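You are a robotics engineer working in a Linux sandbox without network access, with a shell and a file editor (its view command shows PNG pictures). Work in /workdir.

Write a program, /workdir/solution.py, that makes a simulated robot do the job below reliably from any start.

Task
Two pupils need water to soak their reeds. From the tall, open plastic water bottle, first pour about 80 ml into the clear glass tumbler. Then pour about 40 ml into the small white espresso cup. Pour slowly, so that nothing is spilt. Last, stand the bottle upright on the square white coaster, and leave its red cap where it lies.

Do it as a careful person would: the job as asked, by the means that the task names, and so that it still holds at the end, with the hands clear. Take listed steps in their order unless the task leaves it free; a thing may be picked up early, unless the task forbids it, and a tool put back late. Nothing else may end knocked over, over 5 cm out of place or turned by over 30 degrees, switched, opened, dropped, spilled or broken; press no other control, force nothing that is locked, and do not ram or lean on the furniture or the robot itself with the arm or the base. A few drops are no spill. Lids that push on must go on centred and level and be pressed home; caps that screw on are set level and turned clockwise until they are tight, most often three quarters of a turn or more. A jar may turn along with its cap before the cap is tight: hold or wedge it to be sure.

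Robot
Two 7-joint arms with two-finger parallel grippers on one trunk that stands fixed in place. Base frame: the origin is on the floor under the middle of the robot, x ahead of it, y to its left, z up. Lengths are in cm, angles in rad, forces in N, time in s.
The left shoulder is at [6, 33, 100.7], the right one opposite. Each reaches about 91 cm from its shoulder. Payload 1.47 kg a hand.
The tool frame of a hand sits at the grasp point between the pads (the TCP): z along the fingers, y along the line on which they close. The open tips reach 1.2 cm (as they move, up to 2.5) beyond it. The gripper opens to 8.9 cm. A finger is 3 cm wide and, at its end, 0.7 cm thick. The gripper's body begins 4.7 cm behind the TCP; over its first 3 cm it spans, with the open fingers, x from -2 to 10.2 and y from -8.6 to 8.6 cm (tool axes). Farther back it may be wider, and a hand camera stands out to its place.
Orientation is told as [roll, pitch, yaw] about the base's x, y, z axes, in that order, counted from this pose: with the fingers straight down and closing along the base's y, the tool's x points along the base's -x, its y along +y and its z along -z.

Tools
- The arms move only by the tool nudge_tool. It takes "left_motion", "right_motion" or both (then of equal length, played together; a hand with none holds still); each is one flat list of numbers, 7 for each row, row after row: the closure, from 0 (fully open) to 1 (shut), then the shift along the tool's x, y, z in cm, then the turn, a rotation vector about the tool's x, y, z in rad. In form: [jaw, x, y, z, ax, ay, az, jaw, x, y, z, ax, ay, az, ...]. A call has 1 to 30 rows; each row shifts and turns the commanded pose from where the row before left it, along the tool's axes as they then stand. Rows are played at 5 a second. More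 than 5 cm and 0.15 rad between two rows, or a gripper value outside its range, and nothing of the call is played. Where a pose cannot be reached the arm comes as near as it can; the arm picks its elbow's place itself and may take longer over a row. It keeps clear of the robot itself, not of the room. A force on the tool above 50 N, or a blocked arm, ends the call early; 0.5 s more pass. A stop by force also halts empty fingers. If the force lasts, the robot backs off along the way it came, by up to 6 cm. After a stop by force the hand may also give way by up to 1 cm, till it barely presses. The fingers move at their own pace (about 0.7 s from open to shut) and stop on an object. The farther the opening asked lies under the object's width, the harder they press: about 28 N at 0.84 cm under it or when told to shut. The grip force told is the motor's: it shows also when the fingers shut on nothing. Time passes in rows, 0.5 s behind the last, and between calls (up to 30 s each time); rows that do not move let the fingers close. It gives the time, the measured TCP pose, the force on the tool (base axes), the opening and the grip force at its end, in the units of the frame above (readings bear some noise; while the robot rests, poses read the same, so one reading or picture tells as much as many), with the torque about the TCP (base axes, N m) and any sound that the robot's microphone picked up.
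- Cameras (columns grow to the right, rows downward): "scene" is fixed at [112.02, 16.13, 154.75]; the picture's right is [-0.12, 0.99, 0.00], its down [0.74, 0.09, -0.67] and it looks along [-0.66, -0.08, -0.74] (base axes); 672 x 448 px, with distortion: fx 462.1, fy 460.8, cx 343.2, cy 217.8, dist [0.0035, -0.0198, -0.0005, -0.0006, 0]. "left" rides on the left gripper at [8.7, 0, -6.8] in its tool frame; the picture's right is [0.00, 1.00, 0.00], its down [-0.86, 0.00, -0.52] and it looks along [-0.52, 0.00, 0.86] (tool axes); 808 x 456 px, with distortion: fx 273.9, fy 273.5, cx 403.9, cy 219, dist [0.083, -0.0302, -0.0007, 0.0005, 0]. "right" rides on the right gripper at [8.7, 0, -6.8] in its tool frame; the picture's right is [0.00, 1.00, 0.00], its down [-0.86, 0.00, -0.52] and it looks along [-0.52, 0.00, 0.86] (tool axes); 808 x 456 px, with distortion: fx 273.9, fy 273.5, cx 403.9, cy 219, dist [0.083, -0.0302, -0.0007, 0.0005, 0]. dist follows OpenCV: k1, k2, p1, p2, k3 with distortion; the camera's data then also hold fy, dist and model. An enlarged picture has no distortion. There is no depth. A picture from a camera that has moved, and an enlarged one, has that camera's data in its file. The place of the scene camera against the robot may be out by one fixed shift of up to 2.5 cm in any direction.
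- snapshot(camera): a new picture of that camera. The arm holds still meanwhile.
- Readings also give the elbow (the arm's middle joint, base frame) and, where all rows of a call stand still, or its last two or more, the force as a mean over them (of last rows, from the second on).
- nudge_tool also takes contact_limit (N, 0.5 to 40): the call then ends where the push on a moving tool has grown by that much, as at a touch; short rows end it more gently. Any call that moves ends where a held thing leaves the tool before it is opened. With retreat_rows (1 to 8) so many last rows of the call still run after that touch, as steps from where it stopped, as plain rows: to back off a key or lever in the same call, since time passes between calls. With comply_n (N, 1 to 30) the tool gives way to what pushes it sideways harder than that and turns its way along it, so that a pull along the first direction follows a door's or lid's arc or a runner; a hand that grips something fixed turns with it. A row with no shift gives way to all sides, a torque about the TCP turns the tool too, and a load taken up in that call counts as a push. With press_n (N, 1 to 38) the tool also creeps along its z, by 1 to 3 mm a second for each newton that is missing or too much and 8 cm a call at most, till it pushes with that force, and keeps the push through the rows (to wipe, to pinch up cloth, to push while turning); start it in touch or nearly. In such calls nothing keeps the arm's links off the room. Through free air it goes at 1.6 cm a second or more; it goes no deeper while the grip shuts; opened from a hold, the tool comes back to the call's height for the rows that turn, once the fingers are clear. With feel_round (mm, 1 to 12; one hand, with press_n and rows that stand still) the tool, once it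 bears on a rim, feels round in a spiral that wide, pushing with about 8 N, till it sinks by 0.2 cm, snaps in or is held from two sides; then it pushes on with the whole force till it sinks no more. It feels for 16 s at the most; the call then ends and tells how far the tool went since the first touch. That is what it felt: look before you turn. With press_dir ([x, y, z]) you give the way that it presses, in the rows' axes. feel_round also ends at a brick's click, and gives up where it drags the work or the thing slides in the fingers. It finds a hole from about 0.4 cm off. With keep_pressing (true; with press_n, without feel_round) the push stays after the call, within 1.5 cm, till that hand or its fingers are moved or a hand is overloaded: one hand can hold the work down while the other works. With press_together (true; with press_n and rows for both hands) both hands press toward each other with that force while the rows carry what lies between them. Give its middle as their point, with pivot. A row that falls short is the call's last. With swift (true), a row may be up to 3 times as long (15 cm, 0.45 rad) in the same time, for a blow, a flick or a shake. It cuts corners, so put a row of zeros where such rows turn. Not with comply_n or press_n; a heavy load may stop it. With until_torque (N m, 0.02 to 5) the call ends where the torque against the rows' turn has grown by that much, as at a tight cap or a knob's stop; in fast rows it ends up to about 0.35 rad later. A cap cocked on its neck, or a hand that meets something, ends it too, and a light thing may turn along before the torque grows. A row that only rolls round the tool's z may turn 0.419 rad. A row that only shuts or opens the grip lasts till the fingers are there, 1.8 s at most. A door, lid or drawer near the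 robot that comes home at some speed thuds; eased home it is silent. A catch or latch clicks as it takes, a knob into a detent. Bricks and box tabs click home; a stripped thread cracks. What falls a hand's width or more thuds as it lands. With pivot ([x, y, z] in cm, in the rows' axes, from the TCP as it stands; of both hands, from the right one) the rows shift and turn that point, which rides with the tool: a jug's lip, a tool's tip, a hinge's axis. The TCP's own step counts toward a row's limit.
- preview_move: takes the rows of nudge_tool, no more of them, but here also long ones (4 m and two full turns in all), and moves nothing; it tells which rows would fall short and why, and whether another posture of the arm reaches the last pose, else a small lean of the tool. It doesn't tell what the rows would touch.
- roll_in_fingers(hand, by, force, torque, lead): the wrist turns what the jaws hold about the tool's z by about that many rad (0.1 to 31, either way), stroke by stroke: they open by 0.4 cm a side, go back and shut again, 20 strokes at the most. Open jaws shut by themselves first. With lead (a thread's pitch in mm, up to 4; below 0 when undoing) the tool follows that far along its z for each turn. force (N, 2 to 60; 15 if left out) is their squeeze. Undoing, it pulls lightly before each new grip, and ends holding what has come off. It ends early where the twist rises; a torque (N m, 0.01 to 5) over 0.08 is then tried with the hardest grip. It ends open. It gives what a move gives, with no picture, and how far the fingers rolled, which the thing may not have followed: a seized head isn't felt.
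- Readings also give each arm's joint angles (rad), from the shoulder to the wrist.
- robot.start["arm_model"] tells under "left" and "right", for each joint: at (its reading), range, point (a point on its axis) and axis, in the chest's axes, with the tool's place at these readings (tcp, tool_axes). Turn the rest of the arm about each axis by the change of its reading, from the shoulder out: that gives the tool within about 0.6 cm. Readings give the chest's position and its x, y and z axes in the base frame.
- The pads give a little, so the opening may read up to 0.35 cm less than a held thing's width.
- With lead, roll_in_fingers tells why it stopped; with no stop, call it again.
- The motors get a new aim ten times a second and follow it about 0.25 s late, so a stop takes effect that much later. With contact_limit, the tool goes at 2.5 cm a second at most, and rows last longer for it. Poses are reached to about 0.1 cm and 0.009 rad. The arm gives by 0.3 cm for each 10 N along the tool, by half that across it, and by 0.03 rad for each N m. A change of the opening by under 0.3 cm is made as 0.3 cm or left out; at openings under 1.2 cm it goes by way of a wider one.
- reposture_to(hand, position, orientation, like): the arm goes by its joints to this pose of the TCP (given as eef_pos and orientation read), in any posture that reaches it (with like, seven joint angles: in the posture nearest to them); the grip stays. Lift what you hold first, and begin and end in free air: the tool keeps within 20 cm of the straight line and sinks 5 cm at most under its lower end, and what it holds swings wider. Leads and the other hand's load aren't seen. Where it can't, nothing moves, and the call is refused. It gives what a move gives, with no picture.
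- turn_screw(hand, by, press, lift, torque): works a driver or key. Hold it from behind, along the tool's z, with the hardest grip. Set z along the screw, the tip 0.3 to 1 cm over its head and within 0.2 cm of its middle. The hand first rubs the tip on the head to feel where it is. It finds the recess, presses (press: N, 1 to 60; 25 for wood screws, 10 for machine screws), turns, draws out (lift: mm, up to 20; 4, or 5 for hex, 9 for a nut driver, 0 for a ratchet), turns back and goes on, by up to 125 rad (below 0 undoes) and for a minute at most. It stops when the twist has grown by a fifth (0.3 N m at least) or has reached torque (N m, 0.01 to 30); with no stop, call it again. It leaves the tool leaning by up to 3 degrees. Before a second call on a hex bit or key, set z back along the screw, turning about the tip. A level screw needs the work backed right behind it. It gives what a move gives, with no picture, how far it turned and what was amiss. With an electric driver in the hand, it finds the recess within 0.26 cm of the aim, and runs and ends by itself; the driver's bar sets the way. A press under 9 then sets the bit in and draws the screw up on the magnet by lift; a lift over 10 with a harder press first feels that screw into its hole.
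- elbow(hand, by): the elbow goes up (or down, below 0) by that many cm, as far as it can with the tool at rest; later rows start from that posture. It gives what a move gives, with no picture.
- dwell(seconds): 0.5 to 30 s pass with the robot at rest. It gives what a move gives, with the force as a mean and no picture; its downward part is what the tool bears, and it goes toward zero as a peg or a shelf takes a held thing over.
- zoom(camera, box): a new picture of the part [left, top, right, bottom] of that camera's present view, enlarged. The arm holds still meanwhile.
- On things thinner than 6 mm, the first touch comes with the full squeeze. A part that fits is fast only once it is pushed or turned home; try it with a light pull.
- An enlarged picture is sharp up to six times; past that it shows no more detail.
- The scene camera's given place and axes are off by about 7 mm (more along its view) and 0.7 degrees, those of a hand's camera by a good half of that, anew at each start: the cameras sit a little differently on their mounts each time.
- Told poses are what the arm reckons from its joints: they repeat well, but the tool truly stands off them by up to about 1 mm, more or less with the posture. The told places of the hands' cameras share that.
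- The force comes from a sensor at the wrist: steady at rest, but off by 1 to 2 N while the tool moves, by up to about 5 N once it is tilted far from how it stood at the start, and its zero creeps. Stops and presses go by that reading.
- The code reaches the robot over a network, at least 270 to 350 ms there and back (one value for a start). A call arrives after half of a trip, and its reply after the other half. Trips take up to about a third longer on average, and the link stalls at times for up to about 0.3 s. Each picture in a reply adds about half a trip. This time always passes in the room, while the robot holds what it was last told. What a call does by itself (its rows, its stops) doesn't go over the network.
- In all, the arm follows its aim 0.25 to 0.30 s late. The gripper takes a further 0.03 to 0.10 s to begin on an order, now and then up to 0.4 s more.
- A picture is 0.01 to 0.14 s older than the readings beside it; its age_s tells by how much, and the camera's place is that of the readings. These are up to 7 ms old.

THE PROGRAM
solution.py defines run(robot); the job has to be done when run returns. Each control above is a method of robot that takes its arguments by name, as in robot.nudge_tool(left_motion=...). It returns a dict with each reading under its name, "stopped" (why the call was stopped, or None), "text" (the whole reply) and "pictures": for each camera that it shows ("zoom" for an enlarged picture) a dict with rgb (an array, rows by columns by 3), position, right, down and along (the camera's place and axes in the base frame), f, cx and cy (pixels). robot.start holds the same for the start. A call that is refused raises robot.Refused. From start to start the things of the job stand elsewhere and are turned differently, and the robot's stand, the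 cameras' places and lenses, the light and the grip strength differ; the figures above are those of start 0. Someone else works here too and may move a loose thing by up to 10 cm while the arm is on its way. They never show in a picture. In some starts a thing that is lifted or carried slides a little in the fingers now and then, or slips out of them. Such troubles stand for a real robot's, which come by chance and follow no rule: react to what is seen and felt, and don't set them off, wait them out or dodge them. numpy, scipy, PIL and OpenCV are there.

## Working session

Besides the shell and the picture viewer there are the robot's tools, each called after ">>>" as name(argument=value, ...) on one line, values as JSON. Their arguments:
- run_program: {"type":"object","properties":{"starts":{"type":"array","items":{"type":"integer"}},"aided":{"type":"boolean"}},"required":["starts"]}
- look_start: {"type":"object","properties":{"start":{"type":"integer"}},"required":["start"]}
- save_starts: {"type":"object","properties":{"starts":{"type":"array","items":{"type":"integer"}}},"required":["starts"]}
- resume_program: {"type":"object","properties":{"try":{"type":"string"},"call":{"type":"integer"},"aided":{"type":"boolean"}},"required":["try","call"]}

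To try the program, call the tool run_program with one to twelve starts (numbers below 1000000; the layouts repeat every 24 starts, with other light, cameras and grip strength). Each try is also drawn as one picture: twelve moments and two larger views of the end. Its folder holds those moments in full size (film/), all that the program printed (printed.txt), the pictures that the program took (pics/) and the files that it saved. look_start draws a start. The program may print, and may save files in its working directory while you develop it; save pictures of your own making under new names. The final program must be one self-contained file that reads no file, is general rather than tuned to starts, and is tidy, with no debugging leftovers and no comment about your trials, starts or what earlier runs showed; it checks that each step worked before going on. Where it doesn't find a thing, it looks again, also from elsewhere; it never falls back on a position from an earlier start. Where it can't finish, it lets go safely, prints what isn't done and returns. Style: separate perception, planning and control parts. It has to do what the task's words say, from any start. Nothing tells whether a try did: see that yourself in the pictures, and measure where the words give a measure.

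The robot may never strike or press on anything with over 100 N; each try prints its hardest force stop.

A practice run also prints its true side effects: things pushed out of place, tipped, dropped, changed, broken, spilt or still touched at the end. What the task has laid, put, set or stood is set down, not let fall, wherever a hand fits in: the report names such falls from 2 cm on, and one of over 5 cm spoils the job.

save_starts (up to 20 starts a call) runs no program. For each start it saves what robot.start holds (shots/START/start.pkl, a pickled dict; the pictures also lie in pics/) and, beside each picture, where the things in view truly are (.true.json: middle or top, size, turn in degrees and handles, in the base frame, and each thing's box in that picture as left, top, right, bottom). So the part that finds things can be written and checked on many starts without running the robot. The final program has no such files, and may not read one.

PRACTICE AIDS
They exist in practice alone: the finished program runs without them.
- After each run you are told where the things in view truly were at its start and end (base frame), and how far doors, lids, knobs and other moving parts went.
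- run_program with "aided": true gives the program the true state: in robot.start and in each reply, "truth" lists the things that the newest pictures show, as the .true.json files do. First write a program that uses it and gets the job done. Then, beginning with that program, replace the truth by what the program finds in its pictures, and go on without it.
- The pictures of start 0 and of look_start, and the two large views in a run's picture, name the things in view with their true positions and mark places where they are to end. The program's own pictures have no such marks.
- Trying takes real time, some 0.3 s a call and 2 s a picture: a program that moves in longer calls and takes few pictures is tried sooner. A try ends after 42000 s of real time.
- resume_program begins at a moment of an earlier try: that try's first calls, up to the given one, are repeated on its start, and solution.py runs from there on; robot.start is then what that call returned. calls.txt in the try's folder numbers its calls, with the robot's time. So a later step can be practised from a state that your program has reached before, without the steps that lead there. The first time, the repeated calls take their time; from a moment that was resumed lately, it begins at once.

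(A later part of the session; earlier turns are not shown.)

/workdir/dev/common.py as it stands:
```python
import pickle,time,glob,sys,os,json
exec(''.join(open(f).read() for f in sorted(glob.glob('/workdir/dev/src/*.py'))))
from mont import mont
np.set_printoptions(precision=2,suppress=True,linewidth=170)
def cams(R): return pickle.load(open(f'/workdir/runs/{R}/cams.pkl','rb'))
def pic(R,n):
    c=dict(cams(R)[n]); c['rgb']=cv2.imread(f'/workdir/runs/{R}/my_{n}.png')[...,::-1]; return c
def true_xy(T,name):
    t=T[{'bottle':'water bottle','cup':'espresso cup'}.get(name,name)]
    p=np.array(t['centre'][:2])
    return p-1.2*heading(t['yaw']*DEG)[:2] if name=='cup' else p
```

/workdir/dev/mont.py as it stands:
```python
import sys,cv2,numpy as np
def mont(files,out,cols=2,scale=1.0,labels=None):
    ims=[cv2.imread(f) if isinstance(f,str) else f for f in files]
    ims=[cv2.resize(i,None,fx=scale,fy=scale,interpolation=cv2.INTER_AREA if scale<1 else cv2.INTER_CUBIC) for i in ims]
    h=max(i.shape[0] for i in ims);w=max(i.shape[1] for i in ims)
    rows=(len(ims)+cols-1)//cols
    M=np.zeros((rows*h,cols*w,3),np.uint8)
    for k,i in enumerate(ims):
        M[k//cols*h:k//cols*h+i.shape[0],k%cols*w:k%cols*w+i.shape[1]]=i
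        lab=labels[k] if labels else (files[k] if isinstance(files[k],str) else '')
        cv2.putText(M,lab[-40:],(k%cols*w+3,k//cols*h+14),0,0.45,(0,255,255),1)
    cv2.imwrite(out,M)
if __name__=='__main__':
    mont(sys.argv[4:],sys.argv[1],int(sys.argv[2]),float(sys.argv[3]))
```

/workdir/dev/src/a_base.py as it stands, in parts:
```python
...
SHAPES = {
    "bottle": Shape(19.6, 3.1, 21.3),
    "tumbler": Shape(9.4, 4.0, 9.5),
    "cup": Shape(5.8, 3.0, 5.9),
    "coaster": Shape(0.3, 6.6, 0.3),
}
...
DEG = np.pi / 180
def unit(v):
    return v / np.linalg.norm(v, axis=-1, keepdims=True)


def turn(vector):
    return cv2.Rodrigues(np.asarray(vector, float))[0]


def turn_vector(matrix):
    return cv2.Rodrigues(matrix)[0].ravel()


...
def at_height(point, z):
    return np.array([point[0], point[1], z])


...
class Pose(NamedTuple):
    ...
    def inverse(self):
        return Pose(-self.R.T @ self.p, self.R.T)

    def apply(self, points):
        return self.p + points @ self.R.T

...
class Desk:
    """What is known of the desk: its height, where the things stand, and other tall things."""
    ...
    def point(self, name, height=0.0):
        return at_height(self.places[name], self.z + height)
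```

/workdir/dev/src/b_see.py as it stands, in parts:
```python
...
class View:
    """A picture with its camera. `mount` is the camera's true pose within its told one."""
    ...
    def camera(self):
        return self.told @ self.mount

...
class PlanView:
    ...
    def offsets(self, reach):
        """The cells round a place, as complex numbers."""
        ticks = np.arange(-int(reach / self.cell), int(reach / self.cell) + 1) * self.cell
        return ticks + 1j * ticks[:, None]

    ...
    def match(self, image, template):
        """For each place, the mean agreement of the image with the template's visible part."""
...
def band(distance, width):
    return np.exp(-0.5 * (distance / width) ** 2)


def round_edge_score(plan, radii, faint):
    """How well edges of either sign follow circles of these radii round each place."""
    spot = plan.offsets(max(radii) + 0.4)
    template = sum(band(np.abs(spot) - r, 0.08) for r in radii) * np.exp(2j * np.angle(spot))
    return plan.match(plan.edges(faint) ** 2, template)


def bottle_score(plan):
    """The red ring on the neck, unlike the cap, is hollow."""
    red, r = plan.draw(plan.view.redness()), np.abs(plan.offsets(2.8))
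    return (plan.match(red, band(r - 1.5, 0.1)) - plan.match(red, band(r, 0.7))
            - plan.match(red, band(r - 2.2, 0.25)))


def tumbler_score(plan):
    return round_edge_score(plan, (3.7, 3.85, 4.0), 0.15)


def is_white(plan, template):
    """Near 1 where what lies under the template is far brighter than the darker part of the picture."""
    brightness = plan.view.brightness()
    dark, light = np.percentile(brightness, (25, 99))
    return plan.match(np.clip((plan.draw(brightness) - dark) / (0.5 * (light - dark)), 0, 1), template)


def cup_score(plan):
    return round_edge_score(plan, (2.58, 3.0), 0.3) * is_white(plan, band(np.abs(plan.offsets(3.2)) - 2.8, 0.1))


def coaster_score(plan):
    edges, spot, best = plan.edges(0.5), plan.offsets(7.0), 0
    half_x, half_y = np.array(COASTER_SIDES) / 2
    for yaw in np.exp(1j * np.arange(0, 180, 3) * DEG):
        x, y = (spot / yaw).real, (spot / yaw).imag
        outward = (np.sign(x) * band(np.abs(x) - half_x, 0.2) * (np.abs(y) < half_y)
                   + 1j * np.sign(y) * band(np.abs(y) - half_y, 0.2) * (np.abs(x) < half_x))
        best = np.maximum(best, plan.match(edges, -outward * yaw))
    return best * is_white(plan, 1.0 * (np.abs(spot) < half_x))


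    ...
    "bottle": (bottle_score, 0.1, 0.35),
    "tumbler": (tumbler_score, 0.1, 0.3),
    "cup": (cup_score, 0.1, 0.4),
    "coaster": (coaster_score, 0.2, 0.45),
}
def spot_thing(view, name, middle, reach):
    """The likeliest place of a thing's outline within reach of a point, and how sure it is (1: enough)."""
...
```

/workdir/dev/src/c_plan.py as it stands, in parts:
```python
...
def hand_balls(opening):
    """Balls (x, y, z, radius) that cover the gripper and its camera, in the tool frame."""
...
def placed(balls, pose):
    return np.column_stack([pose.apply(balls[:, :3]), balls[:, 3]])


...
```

```bash
cd /workdir/dev; python3 - <<'E'
s=open('src/b_see.py').read()
a=s.index('def round_edge_score'); b=s.index('def bottle_score')
s=s[:a]+s[b:]
a=s.index('def tumbler_score'); b=s.index('def is_white')
s=s[:a]+s[b:]
a=s.index('def cup_score'); b=s.index('def coaster_score')
s=s[:a]+'''def glass_rim_matches(plan, sectors):
    """For each sector of the tumbler's rim, how well a thin line follows it round each place."""
    edges, spot = plan.edges(0.1), plan.offsets(4.5)
    lines = edges ** 2 - ndimage.gaussian_filter(edges, 0.25 / plan.cell) ** 2
    rim = band(np.abs(spot) - 3.87, 0.12) * np.exp(2j * np.angle(spot))
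    sector = np.angle(spot) / (2 * np.pi) * sectors % sectors // 1
    return np.array([plan.match(lines, rim * (sector == k)) for k in range(sectors)])


def tumbler_score(plan):
    """A rim has to show in most of its sectors, and nothing white lies inside it."""
    weaker = np.sort(glass_rim_matches(plan, 12), axis=0)[2:7].mean(0)
    return weaker * np.sqrt(np.abs(1 - is_white(plan, band(np.abs(plan.offsets(4.5)), 2.0))))


def cup_score(plan):
    spot = plan.offsets(3.4)
    r = np.abs(spot)
    rim_edges = (band(r - 2.58, 0.08) + band(r - 3.0, 0.08)) * np.exp(2j * np.angle(spot))
    return plan.match(plan.edges(0.3) ** 2, rim_edges) * is_white(plan, band(r - 2.8, 0.1))


'''+s[b:]
s=s.replace('(tumbler_score, 0.1, 0.3)','(tumbler_score, 0.1, 0.22)').replace('(cup_score, 0.1, 0.4)','(cup_score, 0.1, 0.5)').replace('(coaster_score, 0.2, 0.45)','(coaster_score, 0.2, 0.6)')
s+='''class Sighting(NamedTuple):
    name: str
    told: Pose          # of the camera
    ray: np.ndarray     # in the camera's axes


def sighting(view, name, point):
    return Sighting(name, view.told, unit(view.camera.inverse().apply(point)))


def adjust(sightings, desk):
    """The camera's mount, the desk's height and the places that explain the sightings best."""
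    names = sorted({s.name for s in sightings})

    def unpack(x):
        places = dict(desk.places, **dict(zip(names, x[7:].reshape(-1, 2))))
        return Pose(x[:3], turn(x[3:6] * DEG)), replace(desk, z=x[6], places=places)

    def misses(x):
        mount, guess = unpack(x)
        off_ray = [np.cross(s.ray, (s.told @ mount).inverse().apply(guess.point(s.name, SHAPES[s.name].mark)))
                   for s in sightings]
        return np.r_[np.ravel(off_ray) / 0.06, x[:6] / 0.5]

    start = np.r_[np.zeros(6), desk.z, np.ravel([desk.places[n] for n in names])]
    return unpack(least_squares(misses, start, loss="soft_l1").x)


'''
open('src/b_see.py','w').write(s)
E
cat > t10.py <<'E'
from common import *
def calib(R,names,verbose=False):
    S=[]
    for n in names:
        c=pic(R,n); v=View(c,blockers=placed(hand_balls(8.8),Pose(*c['tool'])))
        for name in SHAPES:
            P=at_height(true_xy(c['truth'],name),75+SHAPES[name].mark)
            p,q=spot_thing(v,name,P,2.5)
            if q>1: S.append((n,sighting(v,name,p)))
    T=c['truth']; m,d=adjust([s for _,s in S],Desk(74.5,{n:true_xy(T,n)+0.3 for n in SHAPES}))
    print(R,len(S),m.p,turn_vector(m.R)/DEG,round(d.z,2),{n:d.places[n]-true_xy(T,n) for n in SHAPES})
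    if verbose:
        for n,s in S: print('  ',n,s.name,np.cross(s.ray,(s.told@m).inverse().apply(d.point(s.name,SHAPES[s.name].mark))),end='')
        print()
    return m,d
if __name__=='__main__':
  for R in ('005_start1','005_start2'):
    calib(R,'v0 v1 v2 v3'.split());calib(R,'start_left v0 v1 v2 v3'.split());calib(R,'start_left v0 v1 v2 v3 a17 a14 a10 a6'.split(),True)
E
python3 t10.py
```

```text
005_start1 15 [ 0.13 -0.34  0.37] [0.01 0.32 0.18] 74.72 {'bottle': array([-0.01, -0.07]), 'tumbler': array([-0.03, -0.04]), 'cup': array([ 0.07, -0.21]), 'coaster': array([-0.11, -0.04])}
005_start1 18 [ 0.14 -0.28  0.04] [0.26 0.31 0.16] 75.12 {'bottle': array([-0.04, -0.08]), 'tumbler': array([ 0.01, -0.04]), 'cup': array([ 0.09, -0.18]), 'coaster': array([-0.11, -0.04])}
005_start1 22 [ 0.24 -0.39  0.09] [0.18 0.2  0.01] 75.12 {'bottle': array([ 0.04, -0.07]), 'tumbler': array([-0.  , -0.02]), 'cup': array([ 0.06, -0.15]), 'coaster': array([-0.03, -0.08])}
   start_left tumbler [0.18 0.02 0.02]   start_left cup [ 0.05 -0.01  0.  ]   start_left coaster [-0.21 -0.03 -0.09]   v0 bottle [ 0.03 -0.01 -0.01]   v0 tumbler [-0.03  0.08  0.02]   v0 cup [-0.    0.01  0.  ]   v0 coaster [-0.01 -0.01  0.  ]   v1 bottle [-0.01 -0.01  0.  ]   v1 tumbler [ 0.23 -0.01  0.01]   v1 cup [-0.02  0.01  0.  ]   v1 coaster [-0.04 -0.02  0.  ]   v2 bottle [-0.05 -0.01  0.  ]   v2 cup [-0.11 -0.08 -0.04]   v2 coaster [-0.08  0.01  0.04]   v3 bottle [ 0.04 -0.01 -0.02]   v3 tumbler [ 0.06 -0.03 -0.  ]   v3 cup [0.02 0.03 0.02]   v3 coaster [ 0.02  0.03 -0.01]   a17 bottle [0.   0.04 0.  ]   a14 bottle [0.02 0.   0.  ]   a10 bottle [-0. -0. -0.]   a6 bottle [0.01 0.01 0.  ]
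005_start2 15 [ 0.36  0.03 -0.14] [-0.26  0.12  0.38] 75.02 {'bottle': array([0.02, 0.04]), 'tumbler': array([0.01, 0.09]), 'cup': array([0.03, 0.13]), 'coaster': array([ 0.07, -0.  ])}
005_start2 18 [ 0.4   0.12 -0.25] [-0.08  0.07  0.3 ] 75.18 {'bottle': array([0.02, 0.05]), 'tumbler': array([0.03, 0.1 ]), 'cup': array([0.03, 0.17]), 'coaster': array([ 0.1 , -0.02])}
005_start2 27 [ 0.33 -0.02 -0.13] [-0.24  0.14  0.44] 75.1 {'bottle': array([-0.  ,  0.08]), 'tumbler': array([0.  , 0.01]), 'cup': array([0.04, 0.09]), 'coaster': array([0.1 , 0.04])}
   start_left tumbler [ 0.06  0.1  -0.04]   start_left cup [ 0.16 -0.03  0.  ]   start_left coaster [-0.05 -0.07 -0.03]   v0 tumbler [ 0. -0. -0.]   v0 cup [ 0.03 -0.06 -0.  ]   v0 coaster [-0.02 -0.02  0.  ]   v1 bottle [ 0.04 -0.01 -0.01]   v1 tumbler [-0.14  0.07  0.05]   v1 cup [-0.02  0.    0.  ]   v1 coaster [0.01 0.   0.  ]   v2 bottle [-0.01  0.03  0.02]   v2 tumbler [ 0.08 -0.06  0.01]   v2 cup [-0.05 -0.04 -0.02]   v2 coaster [0.   0.02 0.01]   v3 bottle [-0.01 -0.01 -0.  ]   v3 tumbler [-0.04  0.03  0.01]   v3 cup [-0.04  0.03 -0.01]   v3 coaster [-0.02  0.01  0.01]   a17 bottle [-0. -0. -0.]   a14 bottle [0.04 0.02 0.01]   a14 tumbler [-0.02  0.   -0.01]   a14 cup [ 0.01  0.05 -0.01]   a10 bottle [ 0.03 -0.01 -0.  ]   a10 tumbler [-0.01 -0.01 -0.01]   a10 cup [ 0.02 -0.01  0.03]   a6 bottle [ 0.04 -0.    0.  ]   a6 tumbler [ 0.01 -0.04  0.01]
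```

```bash
cd /workdir && ls -la . dev dev/src runs && cat dev/src/a_base.py dev/src/b_see.py
```

```text
.:
total 52
drwxr-xr-x  7 agent agent  4096 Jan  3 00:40 .
drwxr-xr-x 22 root  root   4096 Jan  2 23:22 ..
drwxr-xr-x  3 agent agent  4096 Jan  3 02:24 dev
drwxr-xr-x  2 agent agent  4096 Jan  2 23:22 pics
drwxr-xr-x  7 agent agent  4096 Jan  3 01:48 runs
drwxr-xr-x 14 agent agent  4096 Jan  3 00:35 shots
-rw-r--r--  1 agent agent 23942 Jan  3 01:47 solution.py
drwxr-xr-x  3 agent agent  4096 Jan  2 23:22 start0

dev:
total 4588
drwxr-xr-x 3 agent agent    4096 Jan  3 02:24 .
drwxr-xr-x 7 agent agent    4096 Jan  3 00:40 ..
-rw-r--r-- 1 agent agent     575 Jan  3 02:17 common.py
-rw-r--r-- 1 agent agent    4801 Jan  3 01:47 gather.py
-rw-r--r-- 1 agent agent    4599 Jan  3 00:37 lib0.py
-rw-r--r-- 1 agent agent 1818746 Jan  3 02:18 m1.png
-rw-r--r-- 1 agent agent 2779101 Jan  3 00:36 m2.png
-rw-r--r-- 1 agent agent     794 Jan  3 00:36 mont.py
-rw-r--r-- 1 agent agent    1795 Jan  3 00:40 p1.py
-rw-r--r-- 1 agent agent    3107 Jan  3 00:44 p2.py
-rw-r--r-- 1 agent agent    1696 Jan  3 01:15 p3.py
drwxr-xr-x 2 agent agent    4096 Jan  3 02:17 src
-rw-r--r-- 1 agent agent     717 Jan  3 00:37 t1.py
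-rw-r--r-- 1 agent agent     936 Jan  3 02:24 t10.py
-rw-r--r-- 1 agent agent     940 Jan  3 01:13 t2.py
-rw-r--r-- 1 agent agent     544 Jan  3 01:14 t3.py
-rw-r--r-- 1 agent agent    1601 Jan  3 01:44 t4.py
-rw-r--r-- 1 agent agent     804 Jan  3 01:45 t5.py
-rw-r--r-- 1 agent agent    2832 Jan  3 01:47 t6.py
-rw-r--r-- 1 agent agent     967 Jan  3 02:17 t7.py
-rw-r--r-- 1 agent agent     530 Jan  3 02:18 t8.py
-rw-r--r-- 1 agent agent    1929 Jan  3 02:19 t9.py
-rw-r--r-- 1 agent agent     731 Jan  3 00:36 truth.py

dev/src:
total 44
drwxr-xr-x 2 agent agent  4096 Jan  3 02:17 .
drwxr-xr-x 3 agent agent  4096 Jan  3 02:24 ..
-rw-r--r-- 1 agent agent  4148 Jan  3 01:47 a_base.py
-rw-r--r-- 1 agent agent  9735 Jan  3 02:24 b_see.py
-rw-r--r-- 1 agent agent 11846 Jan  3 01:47 c_plan.py
-rw-r--r-- 1 agent agent  3147 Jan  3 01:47 e_hand.py

runs:
total 28
drwxr-xr-x 7 agent agent 4096 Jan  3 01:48 .
drwxr-xr-x 7 agent agent 4096 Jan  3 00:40 ..
drwxr-xr-x 4 agent agent 4096 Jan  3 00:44 002_start0
drwxr-xr-x 4 agent agent 4096 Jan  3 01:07 003_start0
drwxr-xr-x 4 agent agent 4096 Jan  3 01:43 004_start0
drwxr-xr-x 4 agent agent 4096 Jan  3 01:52 005_start1
drwxr-xr-x 4 agent agent 4096 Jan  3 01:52 005_start2
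"""Pour 80 ml into the tumbler and 40 ml into the espresso cup, then stand the bottle on the coaster.

The left hand holds the bottle from the side and its camera does most of the seeing; the right
hand stands aside and only looks. Amounts are dosed with a model of the flow over the bottle's
lip and checked on the water level in the bottle. Units: cm, ml, rad, s, N.
"""
from dataclasses import dataclass, field, replace
from typing import NamedTuple

import cv2
import numpy as np
from scipy import ndimage
from scipy.optimize import least_squares
from scipy.spatial.transform import Rotation

# ======================================================================================
# The job and the sizes of its things
# ======================================================================================

SERVINGS = (("tumbler", 80.0), ("cup", 40.0))


class Shape(NamedTuple):
    mark: float     # height over the desk of the outline that the thing is found by
    radius: float   # of the room that the thing takes up
    top: float


SHAPES = {
    "bottle": Shape(19.6, 3.1, 21.3),
    "tumbler": Shape(9.4, 4.0, 9.5),
    "cup": Shape(5.8, 3.0, 5.9),
    "coaster": Shape(0.3, 6.6, 0.3),
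}
CUP_HANDLE_REACH, CUP_HANDLE_TOP = 5.4, 5.6
COASTER_SIDES = (8.5, 10.0)
LOW_CLUTTER = 3.8       # flat things up to this height may lie anywhere on the desk

BOTTLE_HEIGHTS = (0.1, 0.7, 13.5, 14.5, 15.5, 19.0, 21.3)
BOTTLE_BORES = (2.6, 3.0, 3.0, 2.85, 2.55, 1.28, 1.28)     # inner radius at those heights
BODY_RADIUS, MOUTH_RADIUS, RING_RADIUS = 3.05, 1.35, 1.65
RING_HEIGHT, MOUTH_HEIGHT = SHAPES["bottle"].mark, SHAPES["bottle"].top
LABEL_TOP = 10.1

CAMERA_IN_TOOL = np.array([8.7, 0.0, -6.8])
CAMERA_DIP = np.arctan2(0.52, 0.86)


class Failure(Exception):
    """A step did not work and cannot be put right."""


# ======================================================================================
# Geometry
# ======================================================================================

UP = np.array([0.0, 0.0, 1.0])
FINGERS_DOWN = np.diag([-1.0, 1.0, -1.0])
DEG = np.pi / 180


def unit(v):
    return v / np.linalg.norm(v, axis=-1, keepdims=True)


def turn(vector):
    return cv2.Rodrigues(np.asarray(vector, float))[0]


def turn_vector(matrix):
    return cv2.Rodrigues(matrix)[0].ravel()


def heading(azimuth):
    return np.array([np.cos(azimuth), np.sin(azimuth), 0.0])


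def azimuth_of(v):
    return np.arctan2(v[1], v[0])


def at_height(point, z):
    return np.array([point[0], point[1], z])


def circle(radius, z, angles):
    radius, z, angles = np.broadcast_arrays(radius, z, angles)
    return np.stack([radius * np.cos(angles), radius * np.sin(angles), z], -1)


def all_round(count):
    return np.linspace(0, 2 * np.pi, count, endpoint=False)


class Pose(NamedTuple):
    p: np.ndarray
    R: np.ndarray

    def __matmul__(self, other):
        return Pose(self.p + self.R @ other.p, self.R @ other.R)

    def inverse(self):
        return Pose(-self.R.T @ self.p, self.R.T)

    def apply(self, points):
        return self.p + points @ self.R.T

    def shifted(self, by):
        return Pose(self.p + by, self.R)

    def toward(self, other, share):
        return Pose(self.p + share * (other.p - self.p),
                    self.R @ turn(share * turn_vector(self.R.T @ other.R)))

    def steps_to(self, other, shift, angle):
        return max(np.linalg.norm(other.p - self.p) / shift,
                   np.linalg.norm(turn_vector(self.R.T @ other.R)) / angle)


def pointing(azimuth, pitch):
    """Tool axes with the fingers along an azimuth, pitched down, and the camera on top."""
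    z = heading(azimuth) * np.cos(pitch) - UP * np.sin(pitch)
    y = heading(azimuth - np.pi / 2)
    return np.column_stack([np.cross(y, z), y, z])


@dataclass
class Desk:
    """What is known of the desk: its height, where the things stand, and other tall things."""
    z: float
    places: dict
    clutter: np.ndarray = field(default_factory=lambda: np.zeros((0, 4)))   # x, y, radius, top

    def point(self, name, height=0.0):
        return at_height(self.places[name], self.z + height)


# ======================================================================================
# Perception: pictures
# ======================================================================================

AS_TOLD = Pose(np.zeros(3), np.eye(3))


class View:
    """A picture with its camera. `mount` is the camera's true pose within its told one."""

    def __init__(self, picture, mount=AS_TOLD, blockers=()):
        self.rgb = picture["rgb"].astype(np.float32)
        axes = np.column_stack([picture["right"], picture["down"], picture["along"]])
        self.told = Pose(np.array(picture["position"], float), Rotation.from_matrix(axes).as_matrix())
        self.mount = mount
        self.focal = np.array([picture["f"], picture.get("fy", picture["f"])])
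        self.centre = np.array([picture["cx"], picture["cy"]])
        self.dist = np.array(picture.get("dist", np.zeros(5)), float)
        self.clear = np.ones(self.rgb.shape[:2], np.float32)
        self._cover(blockers)

    @property
    def camera(self):
        return self.told @ self.mount

    def _cover(self, balls):
        """Mark the pixels that are hidden behind the balls."""
        height, width = self.clear.shape
        rays = self.rays(np.dstack(np.meshgrid(np.arange(2, width, 4), np.arange(2, height, 4))))
        hidden = np.zeros(rays.shape[:2], bool)
        for *centre, radius in balls:
            sight = centre - self.camera.p
            if sight @ sight > 3 * radius ** 2:
                hidden |= rays @ sight > np.sqrt(sight @ sight - (radius + 0.15) ** 2)
        self.clear -= cv2.resize(hidden.astype(np.float32), (width, height))

    def project(self, points):
        local = self.camera.inverse().apply(points)
        x, y = np.moveaxis(local[..., :2] / np.maximum(local[..., 2:], 1e-3), -1, 0)
        k1, k2, p1, p2, k3 = self.dist
        r2 = x * x + y * y
        gain = 1 + r2 * (k1 + r2 * (k2 + r2 * k3))
        bent = np.stack([x * gain + 2 * p1 * x * y + p2 * (r2 + 2 * x * x),
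                         y * gain + 2 * p2 * x * y + p1 * (r2 + 2 * y * y)], -1)
        return np.where(r2[..., None] < 3.2, bent * self.focal + self.centre, -1e4)

    def rays(self, pixels):
        pixels = np.asarray(pixels, float)
        bent = ((pixels - self.centre) / self.focal).reshape(-1, 1, 2)
        flat = cv2.undistortPoints(bent, np.eye(3), self.dist).reshape(pixels.shape)
        return unit(np.concatenate([flat, np.ones_like(flat[..., :1])], -1)) @ self.camera.R.T

    def sample(self, image, points):
        """The image's values where a grid of points appears."""
        pixels = self.project(points).astype(np.float32)
        return cv2.remap(image, pixels, None, cv2.INTER_LINEAR)

    def redness(self):
        r, g, b = np.moveaxis(self.rgb, -1, 0)
        return np.clip(((r - g - 1.5 * np.abs(g - b)) / (r + 15) - 0.2) / 0.2, 0, 1)

    def brightness(self):
        return self.rgb.mean(-1)


class PlanView:
    """A view redrawn from above, on a level plane round a point."""

    def __init__(self, view, middle, reach, cell):
        self.view, self.cell = view, cell
        ticks = np.arange(-reach, reach, cell)
        self.points = np.dstack([*np.meshgrid(ticks, ticks), np.zeros((len(ticks),) * 2)]) + middle
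        self.pixels = view.project(self.points).astype(np.float32)
        self.blur = max(0.5, 0.4 * cell * view.focal[0] / np.linalg.norm(middle - view.camera.p))
        self.seen = cv2.erode((self.draw(view.clear) > 0.99).astype(np.float32), np.ones((5, 5)))

    def draw(self, image):
        return cv2.remap(cv2.GaussianBlur(image, (0, 0), self.blur), self.pixels, None, cv2.INTER_LINEAR)

    def offsets(self, reach):
        """The cells round a place, as complex numbers."""
        ticks = np.arange(-int(reach / self.cell), int(reach / self.cell) + 1) * self.cell
        return ticks + 1j * ticks[:, None]

    def edges(self, faint):
        """The direction in which it gets brighter; of full length where the slope is over `faint`."""
        image = np.log(self.draw(self.view.brightness()) + 20)
        slope = (cv2.Scharr(image, -1, 1, 0) + 1j * cv2.Scharr(image, -1, 0, 1)) / (32 * self.cell)
        return slope / np.hypot(np.abs(slope), faint)

    def match(self, image, template):
        """For each place, the mean agreement of the image with the template's visible part."""
        def summed(a, b):
            return cv2.filter2D((a * self.seen).astype(np.float32), -1, b.astype(np.float32),
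                                borderType=cv2.BORDER_CONSTANT)
        total = summed(image.real, template.real)
        if np.iscomplexobj(template):
            total += summed(image.imag, template.imag)
        weight = np.abs(template)
        return total / np.maximum(summed(1.0, weight), 0.45 * weight.sum())


# ======================================================================================
# Perception: the things on the desk
# ======================================================================================


def band(distance, width):
    return np.exp(-0.5 * (distance / width) ** 2)


def bottle_score(plan):
    """The red ring on the neck, unlike the cap, is hollow."""
    red, r = plan.draw(plan.view.redness()), np.abs(plan.offsets(2.8))
    return (plan.match(red, band(r - 1.5, 0.1)) - plan.match(red, band(r, 0.7))
            - plan.match(red, band(r - 2.2, 0.25)))


def is_white(plan, template):
    """Near 1 where what lies under the template is far brighter than the darker part of the picture."""
    brightness = plan.view.brightness()
    dark, light = np.percentile(brightness, (25, 99))
    return plan.match(np.clip((plan.draw(brightness) - dark) / (0.5 * (light - dark)), 0, 1), template)


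def glass_rim_matches(plan, sectors):
    """For each sector of the tumbler's rim, how well a thin line follows it round each place."""
    edges, spot = plan.edges(0.1), plan.offsets(4.5)
    lines = edges ** 2 - ndimage.gaussian_filter(edges, 0.25 / plan.cell) ** 2
    rim = band(np.abs(spot) - 3.87, 0.12) * np.exp(2j * np.angle(spot))
    sector = np.angle(spot) / (2 * np.pi) * sectors % sectors // 1
    return np.array([plan.match(lines, rim * (sector == k)) for k in range(sectors)])


def tumbler_score(plan):
    """A rim has to show in most of its sectors, and nothing white lies inside it."""
    weaker = np.sort(glass_rim_matches(plan, 12), axis=0)[2:7].mean(0)
    return weaker * np.sqrt(np.abs(1 - is_white(plan, band(np.abs(plan.offsets(4.5)), 2.0))))


def cup_score(plan):
    spot = plan.offsets(3.4)
    r = np.abs(spot)
    rim_edges = (band(r - 2.58, 0.08) + band(r - 3.0, 0.08)) * np.exp(2j * np.angle(spot))
    return plan.match(plan.edges(0.3) ** 2, rim_edges) * is_white(plan, band(r - 2.8, 0.1))


def coaster_score(plan):
    edges, spot, best = plan.edges(0.5), plan.offsets(7.0), 0
    half_x, half_y = np.array(COASTER_SIDES) / 2
    for yaw in np.exp(1j * np.arange(0, 180, 3) * DEG):
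        x, y = (spot / yaw).real, (spot / yaw).imag
        outward = (np.sign(x) * band(np.abs(x) - half_x, 0.2) * (np.abs(y) < half_y)
                   + 1j * np.sign(y) * band(np.abs(y) - half_y, 0.2) * (np.abs(x) < half_x))
        best = np.maximum(best, plan.match(edges, -outward * yaw))
    return best * is_white(plan, 1.0 * (np.abs(spot) < half_x))


FINDERS = {     # score, cell size, and the score from which on the thing counts as seen
    "bottle": (bottle_score, 0.1, 0.35),
    "tumbler": (tumbler_score, 0.1, 0.22),
    "cup": (cup_score, 0.1, 0.5),
    "coaster": (coaster_score, 0.2, 0.6),
}


def spot_thing(view, name, middle, reach):
    """The likeliest place of a thing's outline within reach of a point, and how sure it is (1: enough)."""
    score_of, cell, enough = FINDERS[name]
    plan = PlanView(view, middle, reach + SHAPES[name].radius + 1, cell)
    score = score_of(plan) * (np.linalg.norm(plan.points - middle, axis=-1) < reach)
    best = np.unravel_index(score.argmax(), score.shape)
    near = np.linalg.norm(plan.points - plan.points[best], axis=-1) < 0.6
    weights = np.maximum(score[near] - 0.8 * score[best], 1e-9)
    return np.average(plan.points[near], axis=0, weights=weights), score[best] / enough


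def rough_desk_height(views, middle, reach):
    """From the height at which the views agree on the bottle's ring."""
    def agreement(z):
        plans = [PlanView(view, at_height(middle, z), reach, 0.25) for view in views]
        return sum(np.maximum(bottle_score(plan), 0) for plan in plans).max()
    lowest_camera = min(view.camera.p[2] for view in views)
    coarse = max(np.arange(lowest_camera - 40, lowest_camera - 8, 1.0), key=agreement)
    return max(coarse + np.arange(-1, 1.1, 0.25), key=agreement) - RING_HEIGHT


class Sighting(NamedTuple):
    name: str
    told: Pose          # of the camera
    ray: np.ndarray     # in the camera's axes


def sighting(view, name, point):
    return Sighting(name, view.told, unit(view.camera.inverse().apply(point)))


def adjust(sightings, desk):
    """The camera's mount, the desk's height and the places that explain the sightings best."""
    names = sorted({s.name for s in sightings})

    def unpack(x):
        places = dict(desk.places, **dict(zip(names, x[7:].reshape(-1, 2))))
        return Pose(x[:3], turn(x[3:6] * DEG)), replace(desk, z=x[6], places=places)

    def misses(x):
        mount, guess = unpack(x)
        off_ray = [np.cross(s.ray, (s.told @ mount).inverse().apply(guess.point(s.name, SHAPES[s.name].mark)))
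                   for s in sightings]
        return np.r_[np.ravel(off_ray) / 0.06, x[:6] / 0.5]

    start = np.r_[np.zeros(6), desk.z, np.ravel([desk.places[n] for n in names])]
    return unpack(least_squares(misses, start, loss="soft_l1").x)
```

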